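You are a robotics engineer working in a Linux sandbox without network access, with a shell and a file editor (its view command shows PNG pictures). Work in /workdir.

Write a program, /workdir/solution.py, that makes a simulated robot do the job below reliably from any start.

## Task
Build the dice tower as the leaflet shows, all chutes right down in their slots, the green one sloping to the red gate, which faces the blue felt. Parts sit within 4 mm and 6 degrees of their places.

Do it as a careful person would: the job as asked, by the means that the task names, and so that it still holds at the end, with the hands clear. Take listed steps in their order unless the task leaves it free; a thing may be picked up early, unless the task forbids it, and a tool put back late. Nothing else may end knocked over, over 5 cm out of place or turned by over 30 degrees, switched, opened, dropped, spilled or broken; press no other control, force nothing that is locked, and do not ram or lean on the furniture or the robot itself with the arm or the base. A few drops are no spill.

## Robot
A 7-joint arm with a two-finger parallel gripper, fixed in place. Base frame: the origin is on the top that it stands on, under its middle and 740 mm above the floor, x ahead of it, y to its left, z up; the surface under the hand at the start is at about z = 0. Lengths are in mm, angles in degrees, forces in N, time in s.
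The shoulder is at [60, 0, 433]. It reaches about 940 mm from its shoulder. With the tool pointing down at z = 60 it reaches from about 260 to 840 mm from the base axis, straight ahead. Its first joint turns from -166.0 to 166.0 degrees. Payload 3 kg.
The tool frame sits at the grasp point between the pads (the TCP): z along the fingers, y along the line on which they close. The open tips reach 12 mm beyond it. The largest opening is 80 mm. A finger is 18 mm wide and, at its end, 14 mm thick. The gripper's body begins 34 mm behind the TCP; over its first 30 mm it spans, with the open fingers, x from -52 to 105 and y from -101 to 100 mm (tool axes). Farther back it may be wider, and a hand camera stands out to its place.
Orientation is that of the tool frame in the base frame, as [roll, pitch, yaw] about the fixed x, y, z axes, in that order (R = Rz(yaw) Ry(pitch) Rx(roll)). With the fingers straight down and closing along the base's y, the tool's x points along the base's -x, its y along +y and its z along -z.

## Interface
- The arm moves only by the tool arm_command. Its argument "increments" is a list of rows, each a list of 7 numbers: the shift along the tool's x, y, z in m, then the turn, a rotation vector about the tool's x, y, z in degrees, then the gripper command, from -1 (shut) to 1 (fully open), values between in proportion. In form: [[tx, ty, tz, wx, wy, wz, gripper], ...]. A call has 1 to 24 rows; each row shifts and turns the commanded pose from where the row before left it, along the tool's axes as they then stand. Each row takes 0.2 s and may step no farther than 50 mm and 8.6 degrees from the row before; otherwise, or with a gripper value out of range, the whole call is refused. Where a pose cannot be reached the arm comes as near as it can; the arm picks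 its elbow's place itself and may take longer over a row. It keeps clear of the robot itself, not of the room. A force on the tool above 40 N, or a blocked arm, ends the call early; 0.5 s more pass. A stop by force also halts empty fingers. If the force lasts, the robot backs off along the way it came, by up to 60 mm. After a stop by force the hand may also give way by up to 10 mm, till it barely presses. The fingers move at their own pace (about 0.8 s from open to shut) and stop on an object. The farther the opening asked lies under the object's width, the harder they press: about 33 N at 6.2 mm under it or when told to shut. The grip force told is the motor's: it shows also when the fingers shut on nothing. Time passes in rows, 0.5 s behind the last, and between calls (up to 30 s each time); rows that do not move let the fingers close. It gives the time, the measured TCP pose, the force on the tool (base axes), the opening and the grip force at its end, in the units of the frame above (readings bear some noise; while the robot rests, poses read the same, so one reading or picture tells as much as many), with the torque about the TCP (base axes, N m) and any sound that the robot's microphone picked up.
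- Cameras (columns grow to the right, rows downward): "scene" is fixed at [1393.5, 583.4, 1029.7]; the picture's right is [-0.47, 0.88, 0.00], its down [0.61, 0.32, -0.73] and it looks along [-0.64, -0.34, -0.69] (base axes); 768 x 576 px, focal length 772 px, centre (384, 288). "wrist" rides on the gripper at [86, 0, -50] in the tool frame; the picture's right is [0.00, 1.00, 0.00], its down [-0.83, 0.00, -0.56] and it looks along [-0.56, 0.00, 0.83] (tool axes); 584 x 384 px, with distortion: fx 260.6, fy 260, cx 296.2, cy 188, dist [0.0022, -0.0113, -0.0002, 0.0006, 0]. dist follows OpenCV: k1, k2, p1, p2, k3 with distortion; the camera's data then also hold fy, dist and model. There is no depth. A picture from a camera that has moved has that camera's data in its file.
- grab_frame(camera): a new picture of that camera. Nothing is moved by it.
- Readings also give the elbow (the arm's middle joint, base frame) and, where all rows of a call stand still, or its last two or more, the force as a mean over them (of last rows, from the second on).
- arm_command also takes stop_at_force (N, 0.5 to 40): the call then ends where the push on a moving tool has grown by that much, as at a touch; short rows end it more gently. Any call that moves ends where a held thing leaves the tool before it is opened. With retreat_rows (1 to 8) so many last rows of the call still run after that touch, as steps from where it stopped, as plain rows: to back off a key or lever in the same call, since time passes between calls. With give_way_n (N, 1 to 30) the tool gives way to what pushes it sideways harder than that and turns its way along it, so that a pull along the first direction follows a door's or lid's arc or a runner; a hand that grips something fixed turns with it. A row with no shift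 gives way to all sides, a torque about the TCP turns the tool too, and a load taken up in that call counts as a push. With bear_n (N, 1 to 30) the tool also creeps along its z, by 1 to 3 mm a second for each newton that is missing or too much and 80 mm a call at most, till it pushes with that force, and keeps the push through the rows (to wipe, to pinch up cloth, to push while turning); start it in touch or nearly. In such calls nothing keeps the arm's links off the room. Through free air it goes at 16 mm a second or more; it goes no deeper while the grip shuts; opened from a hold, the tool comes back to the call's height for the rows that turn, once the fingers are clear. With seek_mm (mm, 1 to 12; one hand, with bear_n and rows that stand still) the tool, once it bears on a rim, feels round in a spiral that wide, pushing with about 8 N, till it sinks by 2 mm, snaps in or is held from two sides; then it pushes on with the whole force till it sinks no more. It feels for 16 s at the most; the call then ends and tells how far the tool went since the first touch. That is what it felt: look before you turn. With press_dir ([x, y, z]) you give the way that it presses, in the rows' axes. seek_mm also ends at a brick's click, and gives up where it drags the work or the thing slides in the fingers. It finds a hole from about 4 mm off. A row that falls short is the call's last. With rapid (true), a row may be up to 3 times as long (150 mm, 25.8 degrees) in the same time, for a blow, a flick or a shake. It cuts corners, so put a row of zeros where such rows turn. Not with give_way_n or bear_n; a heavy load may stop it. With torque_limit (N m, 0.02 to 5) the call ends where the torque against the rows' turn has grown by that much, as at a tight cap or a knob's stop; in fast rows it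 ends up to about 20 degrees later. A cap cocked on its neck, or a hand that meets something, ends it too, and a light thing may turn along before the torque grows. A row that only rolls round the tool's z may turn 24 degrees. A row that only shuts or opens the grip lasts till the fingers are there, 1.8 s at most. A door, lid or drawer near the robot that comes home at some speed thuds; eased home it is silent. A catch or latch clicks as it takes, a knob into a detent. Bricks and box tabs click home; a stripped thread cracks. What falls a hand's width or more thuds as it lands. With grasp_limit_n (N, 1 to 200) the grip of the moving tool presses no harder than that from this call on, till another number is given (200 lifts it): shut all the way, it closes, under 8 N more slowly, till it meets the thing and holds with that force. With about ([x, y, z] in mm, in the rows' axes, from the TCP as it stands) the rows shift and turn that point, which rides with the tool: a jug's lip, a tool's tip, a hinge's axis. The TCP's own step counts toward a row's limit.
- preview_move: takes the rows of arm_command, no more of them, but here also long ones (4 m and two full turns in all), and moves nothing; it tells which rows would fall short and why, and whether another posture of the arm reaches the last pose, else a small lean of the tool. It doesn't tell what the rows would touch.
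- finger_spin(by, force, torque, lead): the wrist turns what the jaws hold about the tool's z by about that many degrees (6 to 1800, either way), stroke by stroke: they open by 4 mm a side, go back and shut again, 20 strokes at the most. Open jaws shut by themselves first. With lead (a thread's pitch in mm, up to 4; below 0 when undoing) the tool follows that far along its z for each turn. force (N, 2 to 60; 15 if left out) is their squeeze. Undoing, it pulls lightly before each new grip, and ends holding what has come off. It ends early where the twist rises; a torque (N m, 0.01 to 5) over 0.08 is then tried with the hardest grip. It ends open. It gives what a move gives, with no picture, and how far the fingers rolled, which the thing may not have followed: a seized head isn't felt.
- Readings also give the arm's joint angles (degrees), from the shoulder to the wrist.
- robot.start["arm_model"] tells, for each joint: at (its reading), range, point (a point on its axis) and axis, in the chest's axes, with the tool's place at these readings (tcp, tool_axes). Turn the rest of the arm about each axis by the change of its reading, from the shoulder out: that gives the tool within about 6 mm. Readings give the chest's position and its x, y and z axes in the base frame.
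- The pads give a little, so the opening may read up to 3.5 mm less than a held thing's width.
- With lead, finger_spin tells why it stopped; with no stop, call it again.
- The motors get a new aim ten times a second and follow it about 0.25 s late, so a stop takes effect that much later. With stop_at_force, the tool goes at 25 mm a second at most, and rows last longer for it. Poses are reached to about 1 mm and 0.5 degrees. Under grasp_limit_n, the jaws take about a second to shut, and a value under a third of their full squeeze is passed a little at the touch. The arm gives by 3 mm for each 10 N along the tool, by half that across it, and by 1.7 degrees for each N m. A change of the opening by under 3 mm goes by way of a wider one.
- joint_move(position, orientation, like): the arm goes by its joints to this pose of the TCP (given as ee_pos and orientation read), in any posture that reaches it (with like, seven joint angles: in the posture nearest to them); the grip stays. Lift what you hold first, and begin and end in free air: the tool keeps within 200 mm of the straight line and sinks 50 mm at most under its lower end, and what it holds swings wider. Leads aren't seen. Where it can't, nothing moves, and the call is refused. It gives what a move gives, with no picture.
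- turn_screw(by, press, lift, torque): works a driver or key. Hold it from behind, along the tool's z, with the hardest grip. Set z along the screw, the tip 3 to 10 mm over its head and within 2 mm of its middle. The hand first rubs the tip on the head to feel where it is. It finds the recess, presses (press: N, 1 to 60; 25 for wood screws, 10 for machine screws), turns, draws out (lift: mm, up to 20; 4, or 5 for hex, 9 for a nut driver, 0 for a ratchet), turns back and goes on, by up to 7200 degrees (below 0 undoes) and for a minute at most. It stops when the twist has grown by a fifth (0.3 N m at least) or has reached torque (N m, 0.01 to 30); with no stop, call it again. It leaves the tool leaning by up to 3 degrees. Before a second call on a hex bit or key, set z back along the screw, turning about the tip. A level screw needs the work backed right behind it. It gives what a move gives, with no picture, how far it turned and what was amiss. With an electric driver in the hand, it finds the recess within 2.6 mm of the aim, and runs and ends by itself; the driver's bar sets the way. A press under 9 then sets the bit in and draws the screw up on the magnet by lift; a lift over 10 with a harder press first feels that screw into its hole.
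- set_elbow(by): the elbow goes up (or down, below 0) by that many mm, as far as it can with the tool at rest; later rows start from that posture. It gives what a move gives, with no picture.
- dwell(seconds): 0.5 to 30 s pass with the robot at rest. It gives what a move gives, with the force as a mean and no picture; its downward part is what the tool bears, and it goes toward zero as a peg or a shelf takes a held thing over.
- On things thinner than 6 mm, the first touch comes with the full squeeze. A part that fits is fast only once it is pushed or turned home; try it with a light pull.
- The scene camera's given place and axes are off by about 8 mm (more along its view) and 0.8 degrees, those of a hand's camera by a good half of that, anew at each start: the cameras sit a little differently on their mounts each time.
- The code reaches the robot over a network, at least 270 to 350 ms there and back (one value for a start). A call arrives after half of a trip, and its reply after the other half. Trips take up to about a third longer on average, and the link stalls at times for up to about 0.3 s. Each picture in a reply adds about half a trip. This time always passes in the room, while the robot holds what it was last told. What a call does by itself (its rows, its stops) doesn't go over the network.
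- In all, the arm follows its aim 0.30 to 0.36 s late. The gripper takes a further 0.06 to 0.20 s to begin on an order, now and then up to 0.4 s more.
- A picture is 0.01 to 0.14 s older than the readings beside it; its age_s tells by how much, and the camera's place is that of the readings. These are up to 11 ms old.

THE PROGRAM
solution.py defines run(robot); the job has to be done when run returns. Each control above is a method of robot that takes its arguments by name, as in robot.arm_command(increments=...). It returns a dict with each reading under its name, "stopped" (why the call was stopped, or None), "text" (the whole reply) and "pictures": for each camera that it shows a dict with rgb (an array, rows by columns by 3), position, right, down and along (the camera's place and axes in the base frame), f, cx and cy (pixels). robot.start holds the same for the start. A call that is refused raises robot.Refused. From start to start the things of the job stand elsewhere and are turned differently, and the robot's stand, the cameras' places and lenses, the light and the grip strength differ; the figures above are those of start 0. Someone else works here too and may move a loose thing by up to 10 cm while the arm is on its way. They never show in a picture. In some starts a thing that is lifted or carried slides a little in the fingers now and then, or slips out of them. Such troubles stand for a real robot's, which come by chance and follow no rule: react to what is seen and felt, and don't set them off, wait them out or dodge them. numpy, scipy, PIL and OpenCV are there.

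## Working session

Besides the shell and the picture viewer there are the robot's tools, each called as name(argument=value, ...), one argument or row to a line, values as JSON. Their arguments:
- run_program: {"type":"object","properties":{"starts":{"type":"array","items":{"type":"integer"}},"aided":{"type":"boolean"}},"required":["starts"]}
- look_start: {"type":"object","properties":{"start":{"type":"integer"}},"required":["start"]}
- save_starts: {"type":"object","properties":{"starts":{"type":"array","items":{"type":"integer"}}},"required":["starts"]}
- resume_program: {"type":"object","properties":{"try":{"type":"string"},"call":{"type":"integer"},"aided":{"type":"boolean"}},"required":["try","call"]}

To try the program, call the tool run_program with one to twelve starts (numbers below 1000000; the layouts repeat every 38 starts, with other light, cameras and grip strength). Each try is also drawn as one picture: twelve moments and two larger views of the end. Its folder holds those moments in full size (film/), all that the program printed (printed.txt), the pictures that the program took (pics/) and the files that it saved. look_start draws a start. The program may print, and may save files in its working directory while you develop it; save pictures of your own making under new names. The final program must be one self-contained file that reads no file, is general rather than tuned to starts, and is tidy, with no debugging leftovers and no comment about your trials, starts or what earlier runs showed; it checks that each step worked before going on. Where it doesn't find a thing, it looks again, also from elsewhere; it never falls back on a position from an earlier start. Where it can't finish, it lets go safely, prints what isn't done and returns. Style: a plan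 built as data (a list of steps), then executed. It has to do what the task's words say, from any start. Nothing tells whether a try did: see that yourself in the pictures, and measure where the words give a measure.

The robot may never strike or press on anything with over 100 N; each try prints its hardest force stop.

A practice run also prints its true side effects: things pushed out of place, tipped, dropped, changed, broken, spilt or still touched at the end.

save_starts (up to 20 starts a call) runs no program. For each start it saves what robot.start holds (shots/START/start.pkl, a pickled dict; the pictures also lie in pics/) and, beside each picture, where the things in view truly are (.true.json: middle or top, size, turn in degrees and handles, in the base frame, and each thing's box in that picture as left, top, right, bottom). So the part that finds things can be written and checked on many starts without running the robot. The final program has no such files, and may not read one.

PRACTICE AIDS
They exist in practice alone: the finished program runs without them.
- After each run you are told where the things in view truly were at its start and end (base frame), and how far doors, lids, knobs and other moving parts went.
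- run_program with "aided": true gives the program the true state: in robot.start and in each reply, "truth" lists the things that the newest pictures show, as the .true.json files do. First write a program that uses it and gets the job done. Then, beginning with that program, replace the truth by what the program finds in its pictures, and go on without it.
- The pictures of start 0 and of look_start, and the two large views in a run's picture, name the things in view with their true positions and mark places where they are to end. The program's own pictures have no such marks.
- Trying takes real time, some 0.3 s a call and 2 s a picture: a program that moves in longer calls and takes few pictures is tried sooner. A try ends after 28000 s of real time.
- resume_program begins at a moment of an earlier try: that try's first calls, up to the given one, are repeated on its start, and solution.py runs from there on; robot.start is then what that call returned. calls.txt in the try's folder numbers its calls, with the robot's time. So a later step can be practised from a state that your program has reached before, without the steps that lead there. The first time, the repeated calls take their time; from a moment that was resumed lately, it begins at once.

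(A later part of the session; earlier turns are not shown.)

run_program(
  starts=[360,361,362,363,364,365,366,367,368,369,370,371],
)

```text
start 360: the program ran to its end; ended at 675 s after 325 calls; force stops 0; side effects: none; picture: runs/049_start360/film.png
truly, at the start (base frame, mm): tower base middle [529.0, 232.0, 14.0], turned 143.0 degrees; long chute middle [293.0, 119.0, 42.0], turned 55.0 degrees; short chute middle [351.0, 78.0, 29.0], turned 55.0 degrees; short chute middle [408.0, 38.0, 29.0], turned 55.0 degrees; slotted side wall middle [344.0, -52.0, 95.0], turned 55.0 degrees; slotted side wall middle [287.0, -12.0, 95.0], turned -125.0 degrees; blue end wall middle [681.0, 422.0, 95.0], turned 60.0 degrees; red gate wall middle [742.0, 387.0, 95.0], turned 60.0 degrees; tower crown middle [630.0, 465.0, 23.0], turned 134.0 degrees; dice tower leaflet middle [288.0, 489.0, 133.0], turned 32.0 degrees; tower chute tray middle [323.0, 30.0, 13.0], turned 55.0 degrees
truly, at the end (base frame, mm): tower base middle [527.0, 233.0, 14.0], turned 143.0 degrees; long chute middle [572.0, 199.0, 58.0], turned -127.0 degrees; short chute middle [562.0, 205.0, 114.0], turned 53.0 degrees; short chute middle [579.0, 192.0, 155.0], turned 53.0 degrees; slotted side wall middle [552.0, 175.0, 96.0], turned 143.0 degrees; slotted side wall middle [589.0, 224.0, 96.0], turned 143.0 degrees; blue end wall middle [595.0, 181.0, 96.0], turned 53.0 degrees; red gate wall middle [546.0, 218.0, 96.0], turned 53.0 degrees; tower crown middle [570.0, 200.0, 188.0], turned 143.0 degrees; tower wall tray middle [713.0, 467.0, 13.0], turned 60.0 degrees; tower chute tray middle [321.0, 32.0, 13.0], turned 55.0 degrees
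Trying to put on the crown: the fingers missed the crown.
The dice tower is built.

start 361: the program ran to its end; ended at 643 s after 307 calls; force stops 0; side effects: none; picture: runs/049_start361/film.png
truly, at the start (base frame, mm): tower base middle [637.0, 121.0, 14.0], turned 154.0 degrees; long chute middle [345.0, -8.0, 42.0], turned 40.0 degrees; short chute middle [389.0, -62.0, 29.0], turned 40.0 degrees; short chute middle [434.0, -116.0, 29.0], turned 40.0 degrees; slotted side wall middle [350.0, -186.0, 95.0], turned 40.0 degrees; slotted side wall middle [305.0, -132.0, 95.0], turned -140.0 degrees; blue end wall middle [757.0, 250.0, 95.0], turned 42.0 degrees; red gate wall middle [803.0, 198.0, 95.0], turned 42.0 degrees; tower crown middle [848.0, 314.0, 23.0], turned 67.0 degrees; tower chute tray middle [350.0, -101.0, 13.0], turned 40.0 degrees
truly, at the end (base frame, mm): tower base middle [637.0, 121.0, 14.0], turned 129.0 degrees; long chute middle [672.0, 77.0, 58.0], turned -141.0 degrees; short chute middle [664.0, 86.0, 114.0], turned 39.0 degrees; short chute middle [677.0, 69.0, 155.0], turned 39.0 degrees; slotted side wall middle [647.0, 58.0, 96.0], turned 128.0 degrees; slotted side wall middle [695.0, 97.0, 96.0], turned 128.0 degrees; blue end wall middle [690.0, 54.0, 96.0], turned 39.0 degrees; tower crown middle [671.0, 78.0, 188.0], turned -52.0 degrees; tower wall tray middle [801.0, 283.0, 13.0], turned 42.0 degrees; dice tower leaflet middle [325.0, 318.0, 133.0], turned 45.0 degrees; tower chute tray middle [350.0, -101.0, 13.0], turned 40.0 degrees
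The dice tower is built.

start 362: the program ran to its end; ended at 585 s after 297 calls; force stops 0; side effects: none; picture: runs/049_start362/film.png
truly, at the start (base frame, mm): tower base middle [422.0, -399.0, 14.0], turned 71.0 degrees; long chute middle [183.0, -301.0, 42.0], turned 4.0 degrees; short chute middle [188.0, -371.0, 29.0], turned 4.0 degrees; short chute middle [193.0, -441.0, 29.0], turned 4.0 degrees; slotted side wall middle [83.0, -449.0, 95.0], turned 4.0 degrees; slotted side wall middle [78.0, -379.0, 95.0], turned -176.0 degrees; blue end wall middle [695.0, -380.0, 95.0], turned 8.0 degrees; red gate wall middle [704.0, -449.0, 95.0], turned 8.0 degrees; tower crown middle [668.0, -312.0, 23.0], turned 7.0 degrees; tower chute tray middle [133.0, -380.0, 13.0], turned 4.0 degrees
truly, at the end (base frame, mm): tower base middle [422.0, -399.0, 14.0], turned 71.0 degrees; long chute middle [405.0, -452.0, 58.0], turned -18.0 degrees; short chute middle [408.0, -441.0, 114.0], turned 162.0 degrees; short chute middle [402.0, -462.0, 155.0], turned -18.0 degrees; slotted side wall middle [375.0, -441.0, 96.0], turned 71.0 degrees; slotted side wall middle [434.0, -461.0, 96.0], turned 71.0 degrees; blue end wall middle [395.0, -480.0, 96.0], turned -19.0 degrees; red gate wall middle [414.0, -422.0, 96.0], turned -19.0 degrees; tower crown middle [405.0, -451.0, 188.0], turned -19.0 degrees; tower chute tray middle [133.0, -379.0, 13.0], turned 4.0 degrees; dice tower leaflet middle [444.0, -57.0, 133.0], turned 7.0 degrees; tower wall tray middle [750.0, -377.0, 13.0], turned 8.0 degrees
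The dice tower is built.

start 363: the program ran to its end; ended at 586 s after 295 calls; force stops 0; side effects: none; picture: runs/049_start363/film.png
truly, at the start (base frame, mm): tower base middle [395.0, 352.0, 14.0], turned 96.0 degrees; long chute middle [622.0, 283.0, 42.0], turned -176.0 degrees; short chute middle [616.0, 353.0, 29.0], turned -176.0 degrees; short chute middle [611.0, 423.0, 29.0], turned -176.0 degrees; slotted side wall middle [721.0, 431.0, 95.0], turned -176.0 degrees; slotted side wall middle [726.0, 361.0, 95.0], turned 4.0 degrees; blue end wall middle [102.0, 327.0, 95.0], turned 177.0 degrees; red gate wall middle [106.0, 397.0, 95.0], turned 177.0 degrees; tower crown middle [6.0, 373.0, 23.0], turned -10.0 degrees; dice tower leaflet middle [392.0, 6.0, 133.0], turned 174.0 degrees; tower chute tray middle [671.0, 362.0, 13.0], turned -176.0 degrees
truly, at the end (base frame, mm): tower base middle [395.0, 353.0, 14.0], turned 96.0 degrees; long chute middle [402.0, 297.0, 58.0], turned -174.0 degrees; short chute middle [400.0, 309.0, 114.0], turned -174.0 degrees; short chute middle [403.0, 287.0, 155.0], turned 6.0 degrees; slotted side wall middle [371.0, 295.0, 96.0], turned 96.0 degrees; slotted side wall middle [432.0, 301.0, 96.0], turned 96.0 degrees; blue end wall middle [405.0, 267.0, 96.0], turned -174.0 degrees; red gate wall middle [398.0, 328.0, 96.0], turned -174.0 degrees; tower crown middle [402.0, 298.0, 188.0], turned -85.0 degrees; dice tower leaflet middle [392.0, 6.0, 133.0], turned 174.0 degrees; tower chute tray middle [671.0, 360.0, 13.0], turned -175.0 degrees; tower wall tray middle [47.0, 335.0, 13.0], turned 177.0 degrees
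The dice tower is built.

start 364: the program ran to its end; ended at 628 s after 300 calls; force stops 0; side effects: none; picture: runs/049_start364/film.png
truly, at the start (base frame, mm): tower base middle [556.0, 104.0, 14.0], turned 0.0 degrees; long chute middle [337.0, -17.0, 42.0], turned 37.0 degrees; short chute middle [379.0, -74.0, 29.0], turned 37.0 degrees; short chute middle [420.0, -130.0, 29.0], turned 37.0 degrees; slotted side wall middle [332.0, -195.0, 95.0], turned 37.0 degrees; slotted side wall middle [290.0, -139.0, 95.0], turned -143.0 degrees; blue end wall middle [733.0, 328.0, 95.0], turned 46.0 degrees; red gate wall middle [783.0, 279.0, 95.0], turned 46.0 degrees; tower crown middle [760.0, 429.0, 23.0], turned 138.0 degrees; dice tower leaflet middle [303.0, 348.0, 133.0], turned 53.0 degrees
truly, at the end (base frame, mm): tower base middle [555.0, 103.0, 14.0], turned -24.0 degrees; long chute middle [503.0, 125.0, 58.0], turned 66.0 degrees; short chute middle [515.0, 121.0, 114.0], turned 66.0 degrees; short chute middle [495.0, 130.0, 155.0], turned 66.0 degrees; slotted side wall middle [517.0, 153.0, 96.0], turned -24.0 degrees; slotted side wall middle [492.0, 97.0, 96.0], turned -24.0 degrees; blue end wall middle [477.0, 138.0, 96.0], turned 66.0 degrees; red gate wall middle [533.0, 113.0, 96.0], turned 66.0 degrees; tower crown middle [504.0, 125.0, 188.0], turned 66.0 degrees; dice tower leaflet middle [303.0, 348.0, 133.0], turned 53.0 degrees; tower chute tray middle [337.0, -110.0, 13.0], turned 37.0 degrees; tower wall tray middle [774.0, 364.0, 13.0], turned 46.0 degrees
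The dice tower is built.

start 365: the program ran to its end; ended at 626 s after 306 calls; force stops 0; side effects: none; picture: runs/049_start365/film.png
truly, at the start (base frame, mm): tower base middle [504.0, 278.0, 14.0], turned 102.0 degrees; long chute middle [683.0, 267.0, 42.0], turned 170.0 degrees; short chute middle [695.0, 337.0, 29.0], turned 170.0 degrees; short chute middle [706.0, 406.0, 29.0], turned 170.0 degrees; slotted side wall middle [815.0, 387.0, 95.0], turned 170.0 degrees; slotted side wall middle [803.0, 318.0, 95.0], turned -10.0 degrees; blue end wall middle [229.0, 315.0, 95.0], turned 172.0 degrees; red gate wall middle [239.0, 384.0, 95.0], turned 172.0 degrees; tower crown middle [100.0, 320.0, 23.0], turned 171.0 degrees; dice tower leaflet middle [494.0, 0.0, 133.0], turned -173.0 degrees
truly, at the end (base frame, mm): tower base middle [495.0, 318.0, 14.0], turned 114.0 degrees; long chute middle [518.0, 266.0, 58.0], turned 24.0 degrees; short chute middle [513.0, 277.0, 114.0], turned -156.0 degrees; short chute middle [523.0, 258.0, 155.0], turned 24.0 degrees; slotted side wall middle [489.0, 255.0, 96.0], turned 114.0 degrees; slotted side wall middle [546.0, 280.0, 96.0], turned 114.0 degrees; blue end wall middle [530.0, 239.0, 96.0], turned -156.0 degrees; red gate wall middle [505.0, 295.0, 96.0], turned -156.0 degrees; tower crown middle [517.0, 267.0, 188.0], turned 114.0 degrees; tower chute tray middle [749.0, 329.0, 13.0], turned 171.0 degrees; dice tower leaflet middle [494.0, 0.0, 133.0], turned -173.0 degrees; tower wall tray middle [175.0, 327.0, 13.0], turned 172.0 degrees
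The dice tower is built.

start 366: the program ran to its end; ended at 630 s after 306 calls; force stops 0; side effects: none; picture: runs/049_start366/film.png
truly, at the start (base frame, mm): tower base middle [564.0, 113.0, 14.0], turned 120.0 degrees; long chute middle [336.0, -7.0, 42.0], turned 50.0 degrees; short chute middle [390.0, -52.0, 29.0], turned 50.0 degrees; short chute middle [443.0, -97.0, 29.0], turned 50.0 degrees; slotted side wall middle [372.0, -182.0, 95.0], turned 50.0 degrees; slotted side wall middle [319.0, -136.0, 95.0], turned -130.0 degrees; blue end wall middle [726.0, 327.0, 95.0], turned 43.0 degrees; red gate wall middle [774.0, 276.0, 95.0], turned 43.0 degrees; tower crown middle [824.0, 373.0, 23.0], turned 73.0 degrees; tower chute tray middle [358.0, -98.0, 13.0], turned 50.0 degrees
truly, at the end (base frame, mm): tower base middle [564.0, 113.0, 14.0], turned 120.0 degrees; long chute middle [592.0, 65.0, 58.0], turned -150.0 degrees; short chute middle [587.0, 75.0, 114.0], turned 30.0 degrees; short chute middle [597.0, 57.0, 155.0], turned 30.0 degrees; slotted side wall middle [618.0, 81.0, 96.0], turned 120.0 degrees; blue end wall middle [607.0, 39.0, 96.0], turned 30.0 degrees; red gate wall middle [576.0, 92.0, 96.0], turned 30.0 degrees; tower crown middle [591.0, 66.0, 188.0], turned -60.0 degrees; tower chute tray middle [358.0, -97.0, 13.0], turned 50.0 degrees; dice tower leaflet middle [307.0, 333.0, 133.0], turned 54.0 degrees; tower wall tray middle [770.0, 361.0, 13.0], turned 43.0 degrees
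The dice tower is built.

start 367: the program ran to its end; ended at 572 s after 288 calls; force stops 0; side effects: none; picture: runs/049_start367/film.png
truly, at the start (base frame, mm): tower base middle [548.0, 292.0, 14.0], turned -91.0 degrees; long chute middle [737.0, 266.0, 42.0], turned -172.0 degrees; short chute middle [728.0, 335.0, 29.0], turned -172.0 degrees; short chute middle [718.0, 405.0, 29.0], turned -172.0 degrees; slotted side wall middle [827.0, 419.0, 95.0], turned -172.0 degrees; slotted side wall middle [837.0, 350.0, 95.0], turned 8.0 degrees; blue end wall middle [204.0, 339.0, 95.0], turned -167.0 degrees; red gate wall middle [189.0, 407.0, 95.0], turned -167.0 degrees; tower crown middle [73.0, 379.0, 23.0], turned 160.0 degrees; dice tower leaflet middle [446.0, 30.0, 133.0], turned -174.0 degrees
truly, at the end (base frame, mm): tower base middle [548.0, 292.0, 14.0], turned -91.0 degrees; long chute middle [550.0, 349.0, 58.0], turned 179.0 degrees; short chute middle [549.0, 337.0, 114.0], turned 179.0 degrees; short chute middle [550.0, 358.0, 155.0], turned 179.0 degrees; slotted side wall middle [580.0, 347.0, 96.0], turned -91.0 degrees; slotted side wall middle [519.0, 348.0, 96.0], turned -91.0 degrees; blue end wall middle [550.0, 378.0, 96.0], turned 178.0 degrees; red gate wall middle [549.0, 317.0, 96.0], turned 179.0 degrees; tower crown middle [550.0, 347.0, 188.0], turned 89.0 degrees; tower chute tray middle [781.0, 349.0, 13.0], turned -173.0 degrees; dice tower leaflet middle [446.0, 30.0, 133.0], turned -174.0 degrees
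The dice tower is built.

start 368: the program ran to its end; ended at 594 s after 299 calls; force stops 0; side effects: none; picture: runs/049_start368/film.png
truly, at the start (base frame, mm): tower base middle [487.0, 158.0, 14.0], turned -95.0 degrees; long chute middle [293.0, 23.0, 42.0], turned 53.0 degrees; short chute middle [349.0, -19.0, 29.0], turned 53.0 degrees; short chute middle [405.0, -61.0, 29.0], turned 53.0 degrees; slotted side wall middle [340.0, -149.0, 95.0], turned 53.0 degrees; slotted side wall middle [284.0, -107.0, 95.0], turned -127.0 degrees; blue end wall middle [714.0, 323.0, 95.0], turned 38.0 degrees; red gate wall middle [757.0, 267.0, 95.0], turned 38.0 degrees; tower crown middle [764.0, 443.0, 23.0], turned -110.0 degrees; dice tower leaflet middle [338.0, 365.0, 133.0], turned 43.0 degrees
truly, at the end (base frame, mm): tower base middle [487.0, 157.0, 14.0], turned -96.0 degrees; long chute middle [492.0, 213.0, 58.0], turned -5.0 degrees; short chute middle [492.0, 201.0, 114.0], turned -5.0 degrees; short chute middle [493.0, 223.0, 155.0], turned 175.0 degrees; slotted side wall middle [523.0, 209.0, 96.0], turned -96.0 degrees; slotted side wall middle [461.0, 215.0, 96.0], turned -95.0 degrees; blue end wall middle [495.0, 243.0, 96.0], turned -6.0 degrees; red gate wall middle [489.0, 181.0, 96.0], turned -6.0 degrees; tower crown middle [492.0, 212.0, 188.0], turned 175.0 degrees; dice tower leaflet middle [338.0, 365.0, 133.0], turned 43.0 degrees; tower chute tray middle [322.0, -68.0, 13.0], turned 53.0 degrees; tower wall tray middle [761.0, 352.0, 13.0], turned 38.0 degrees
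The dice tower is built.

start 369: the program ran to its end; ended at 608 s after 304 calls; force stops 0; side effects: none; picture: runs/049_start369/film.png
truly, at the start (base frame, mm): tower base middle [550.0, 402.0, 14.0], turned -91.0 degrees; long chute middle [776.0, 237.0, 42.0], turned -155.0 degrees; short chute middle [747.0, 300.0, 29.0], turned -155.0 degrees; short chute middle [718.0, 364.0, 29.0], turned -155.0 degrees; slotted side wall middle [818.0, 410.0, 95.0], turned -155.0 degrees; slotted side wall middle [847.0, 346.0, 95.0], turned 25.0 degrees; blue end wall middle [234.0, 342.0, 95.0], turned -161.0 degrees; red gate wall middle [211.0, 408.0, 95.0], turned -161.0 degrees; tower crown middle [87.0, 362.0, 23.0], turned -161.0 degrees; dice tower leaflet middle [440.0, 11.0, 133.0], turned 175.0 degrees; tower wall tray middle [180.0, 329.0, 13.0], turned -161.0 degrees; tower chute tray middle [795.0, 328.0, 13.0], turned -155.0 degrees
truly, at the end (base frame, mm): tower base middle [549.0, 401.0, 14.0], turned -65.0 degrees; long chute middle [526.0, 453.0, 58.0], turned -155.0 degrees; short chute middle [530.0, 442.0, 114.0], turned -155.0 degrees; short chute middle [521.0, 461.0, 155.0], turned -155.0 degrees; slotted side wall middle [554.0, 464.0, 96.0], turned -65.0 degrees; slotted side wall middle [498.0, 438.0, 96.0], turned -65.0 degrees; blue end wall middle [513.0, 479.0, 96.0], turned -155.0 degrees; red gate wall middle [539.0, 423.0, 96.0], turned -155.0 degrees; tower crown middle [526.0, 452.0, 188.0], turned 115.0 degrees; tower chute tray middle [794.0, 329.0, 13.0], turned -155.0 degrees; tower wall tray middle [180.0, 329.0, 13.0], turned -161.0 degrees
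The dice tower is built.

start 370: the program ran to its end; ended at 700 s after 329 calls; force stops 0; side effects: none; picture: runs/049_start370/film.png
truly, at the start (base frame, mm): tower base middle [148.0, 514.0, 14.0], turned -68.0 degrees; long chute middle [191.0, 275.0, 42.0], turned 91.0 degrees; short chute middle [261.0, 276.0, 29.0], turned 91.0 degrees; short chute middle [331.0, 277.0, 29.0], turned 91.0 degrees; slotted side wall middle [333.0, 167.0, 95.0], turned 91.0 degrees; slotted side wall middle [263.0, 166.0, 95.0], turned -89.0 degrees; blue end wall middle [246.0, 777.0, 95.0], turned 87.0 degrees; red gate wall middle [316.0, 773.0, 95.0], turned 87.0 degrees; tower crown middle [340.0, 503.0, 15.0], turned 31.0 degrees; dice tower leaflet middle [-88.0, 515.0, 133.0], turned 87.0 degrees; tower chute tray middle [267.0, 221.0, 13.0], turned 91.0 degrees
truly, at the end (base frame, mm): tower base middle [200.0, 477.0, 14.0], turned -68.0 degrees; long chute middle [179.0, 529.0, 58.0], turned 21.0 degrees; short chute middle [183.0, 518.0, 114.0], turned 21.0 degrees; short chute middle [176.0, 538.0, 155.0], turned -159.0 degrees; slotted side wall middle [208.0, 540.0, 96.0], turned -68.0 degrees; slotted side wall middle [151.0, 517.0, 96.0], turned -68.0 degrees; blue end wall middle [168.0, 557.0, 96.0], turned 22.0 degrees; red gate wall middle [191.0, 500.0, 96.0], turned 21.0 degrees; tower crown middle [180.0, 529.0, 188.0], turned 22.0 degrees; dice tower leaflet middle [-88.0, 515.0, 133.0], turned 87.0 degrees; tower wall tray middle [254.0, 832.0, 13.0], turned 86.0 degrees; tower chute tray middle [266.0, 221.0, 13.0], turned 91.0 degrees
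Trying to set the base to hand: the base has moved.
The dice tower is built.

start 371: the program ran to its end; ended at 646 s after 330 calls; force stops 0; side effects: none; picture: runs/049_start371/film.png
truly, at the start (base frame, mm): tower base middle [533.0, 64.0, 14.0], turned -112.0 degrees; long chute middle [308.0, -65.0, 42.0], turned 38.0 degrees; short chute middle [351.0, -120.0, 29.0], turned 38.0 degrees; short chute middle [394.0, -175.0, 29.0], turned 38.0 degrees; slotted side wall middle [307.0, -243.0, 95.0], turned 38.0 degrees; slotted side wall middle [264.0, -188.0, 95.0], turned -142.0 degrees; blue end wall middle [721.0, 291.0, 95.0], turned 36.0 degrees; red gate wall middle [762.0, 234.0, 95.0], turned 36.0 degrees; tower crown middle [773.0, 396.0, 23.0], turned 177.0 degrees; tower chute tray middle [311.0, -158.0, 13.0], turned 38.0 degrees
truly, at the end (base frame, mm): tower base middle [533.0, 64.0, 14.0], turned -112.0 degrees; long chute middle [555.0, 116.0, 58.0], turned -22.0 degrees; short chute middle [550.0, 105.0, 114.0], turned -22.0 degrees; short chute middle [558.0, 125.0, 155.0], turned 158.0 degrees; slotted side wall middle [583.0, 103.0, 96.0], turned -112.0 degrees; slotted side wall middle [526.0, 127.0, 96.0], turned -112.0 degrees; blue end wall middle [566.0, 143.0, 96.0], turned -22.0 degrees; red gate wall middle [543.0, 86.0, 96.0], turned -22.0 degrees; tower crown middle [555.0, 114.0, 188.0], turned 158.0 degrees; dice tower leaflet middle [325.0, 306.0, 133.0], turned 36.0 degrees; tower wall tray middle [769.0, 319.0, 13.0], turned 36.0 degrees; tower chute tray middle [311.0, -160.0, 13.0], turned 38.0 degrees
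Trying to stand the blue wall: the arm was stopped (stopped in row 6: the held thing left the tool; the commanded pose is now the measured one).
The dice tower is built.
```

```bash
cd /workdir && cmp solution.py final_v16.py && cat strip.py && for s in 360 361 366 370 371; do echo == $s; ls runs/049_start$s/pics | grep -c wrist.png; cat runs/049_start$s/printed.txt; done; python3 strip.py a 3 049_start361:-31,-17,-3 049_start366:-31,-17,-3
```

```text
"""strip.py out cols run:index ... : tiles of the raw wrist pictures"""
import sys,glob,cv2,numpy as np
ims=[]
for a in sys.argv[3:]:
    r,ii=a.split(':'); fs=sorted(glob.glob(f'/workdir/runs/{r}*/pics/*_wrist.png'))
    for i in ii.split(','):
        f=[x for x in fs if x.split('/')[-1].startswith(i[1:])][0] if i[0]=='n' else fs[int(i)]
        im=(255*(cv2.imread(f)/255.)**.7).astype(np.uint8)[::-1,::-1].copy(); cv2.putText(im,r[-3:]+' '+f.split('/')[-1][:3],(5,22),0,.7,(0,255,255),2); ims.append(im)
c=int(sys.argv[2]); ims+=[np.zeros_like(ims[0])]*(-len(ims)%c)
cv2.imwrite('/workdir/v/'+sys.argv[1]+'.jpg',np.vstack([np.hstack(ims[i:i+c]) for i in range(0,len(ims),c)]))
== 360
69
Trying to put on the crown: the fingers missed the crown.
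The dice tower is built.
== 361
67
The dice tower is built.
== 366
65
The dice tower is built.
== 370
69
Trying to set the base to hand: the base has moved.
The dice tower is built.
== 371
71
Trying to stand the blue wall: the arm was stopped (stopped in row 6: the held thing left the tool; the commanded pose is now the measured one).
The dice tower is built.
```

View /workdir/runs/049_start361/film.png

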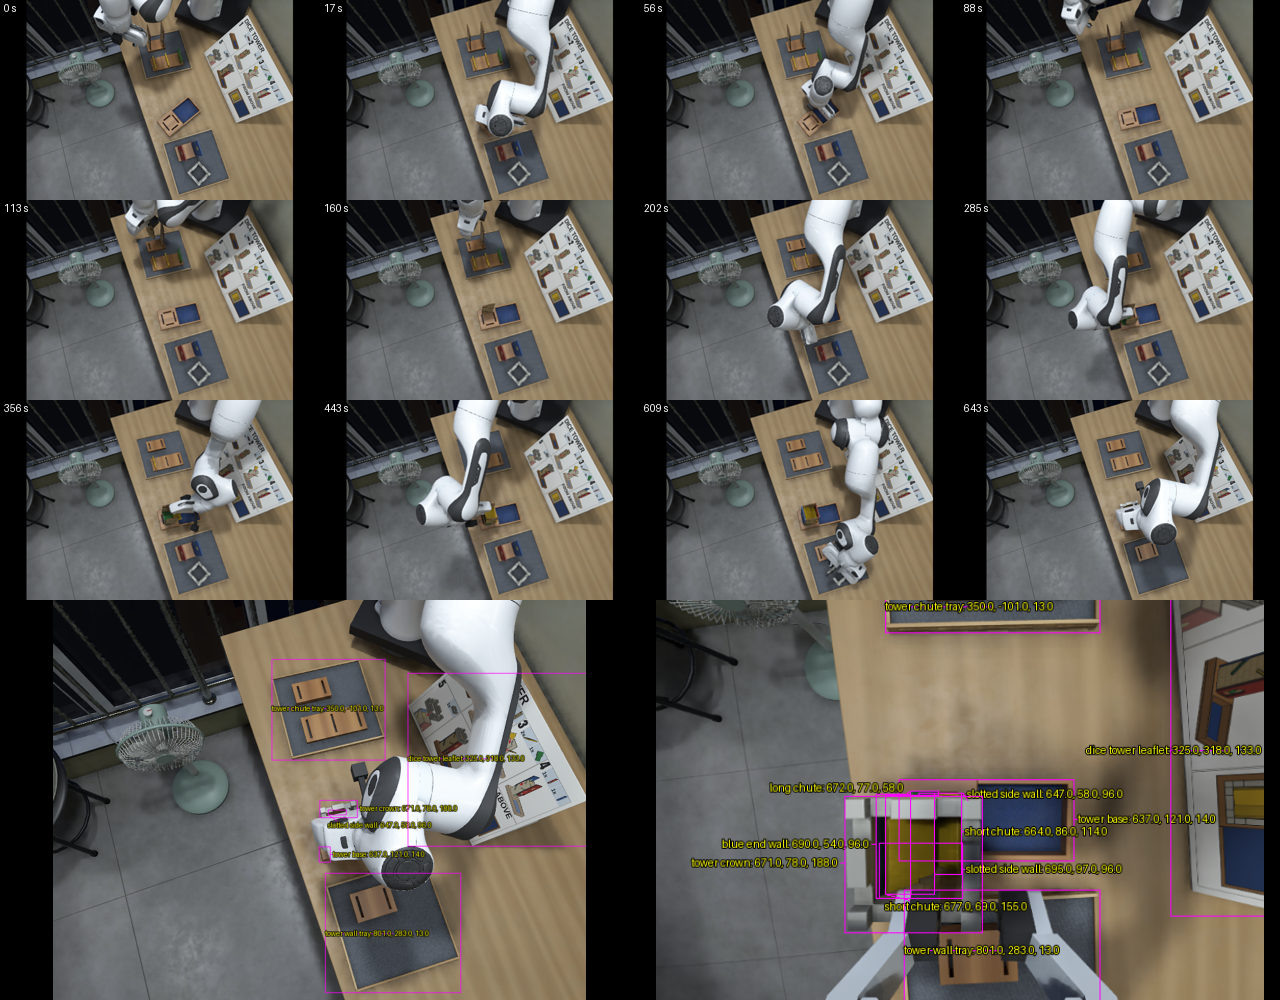

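View /workdir/v/a.jpg

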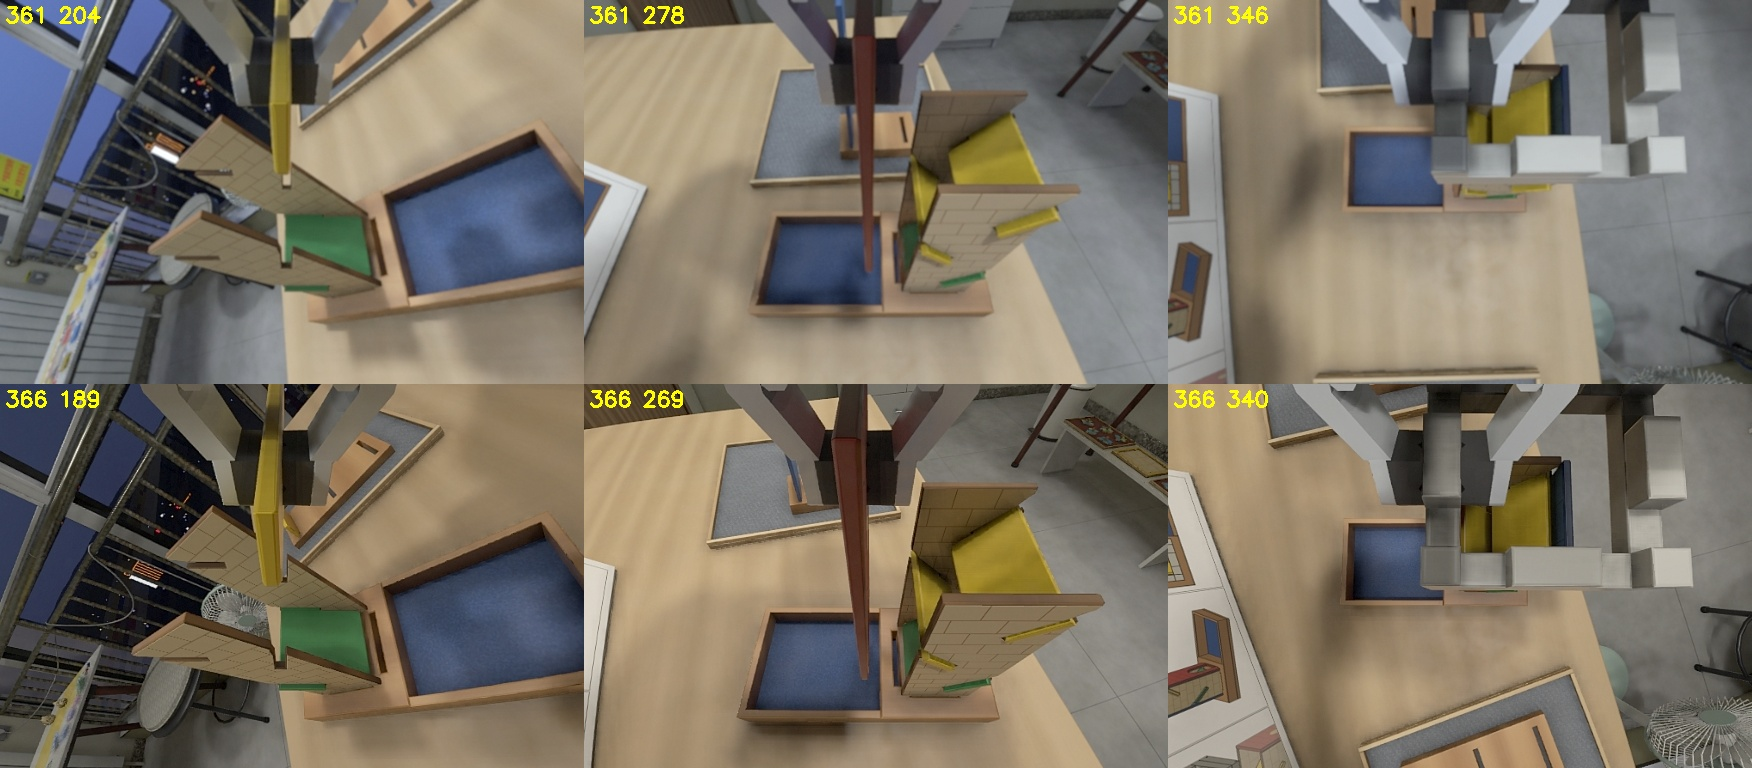

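```bash
cd /workdir && python3 strip.py a 3 049_start361:-15,-10,-8 049_start360:-11,-9,-7 049_start371:-19,-16,-13 049_start370:0,2,4
```

```text
(no output)
```

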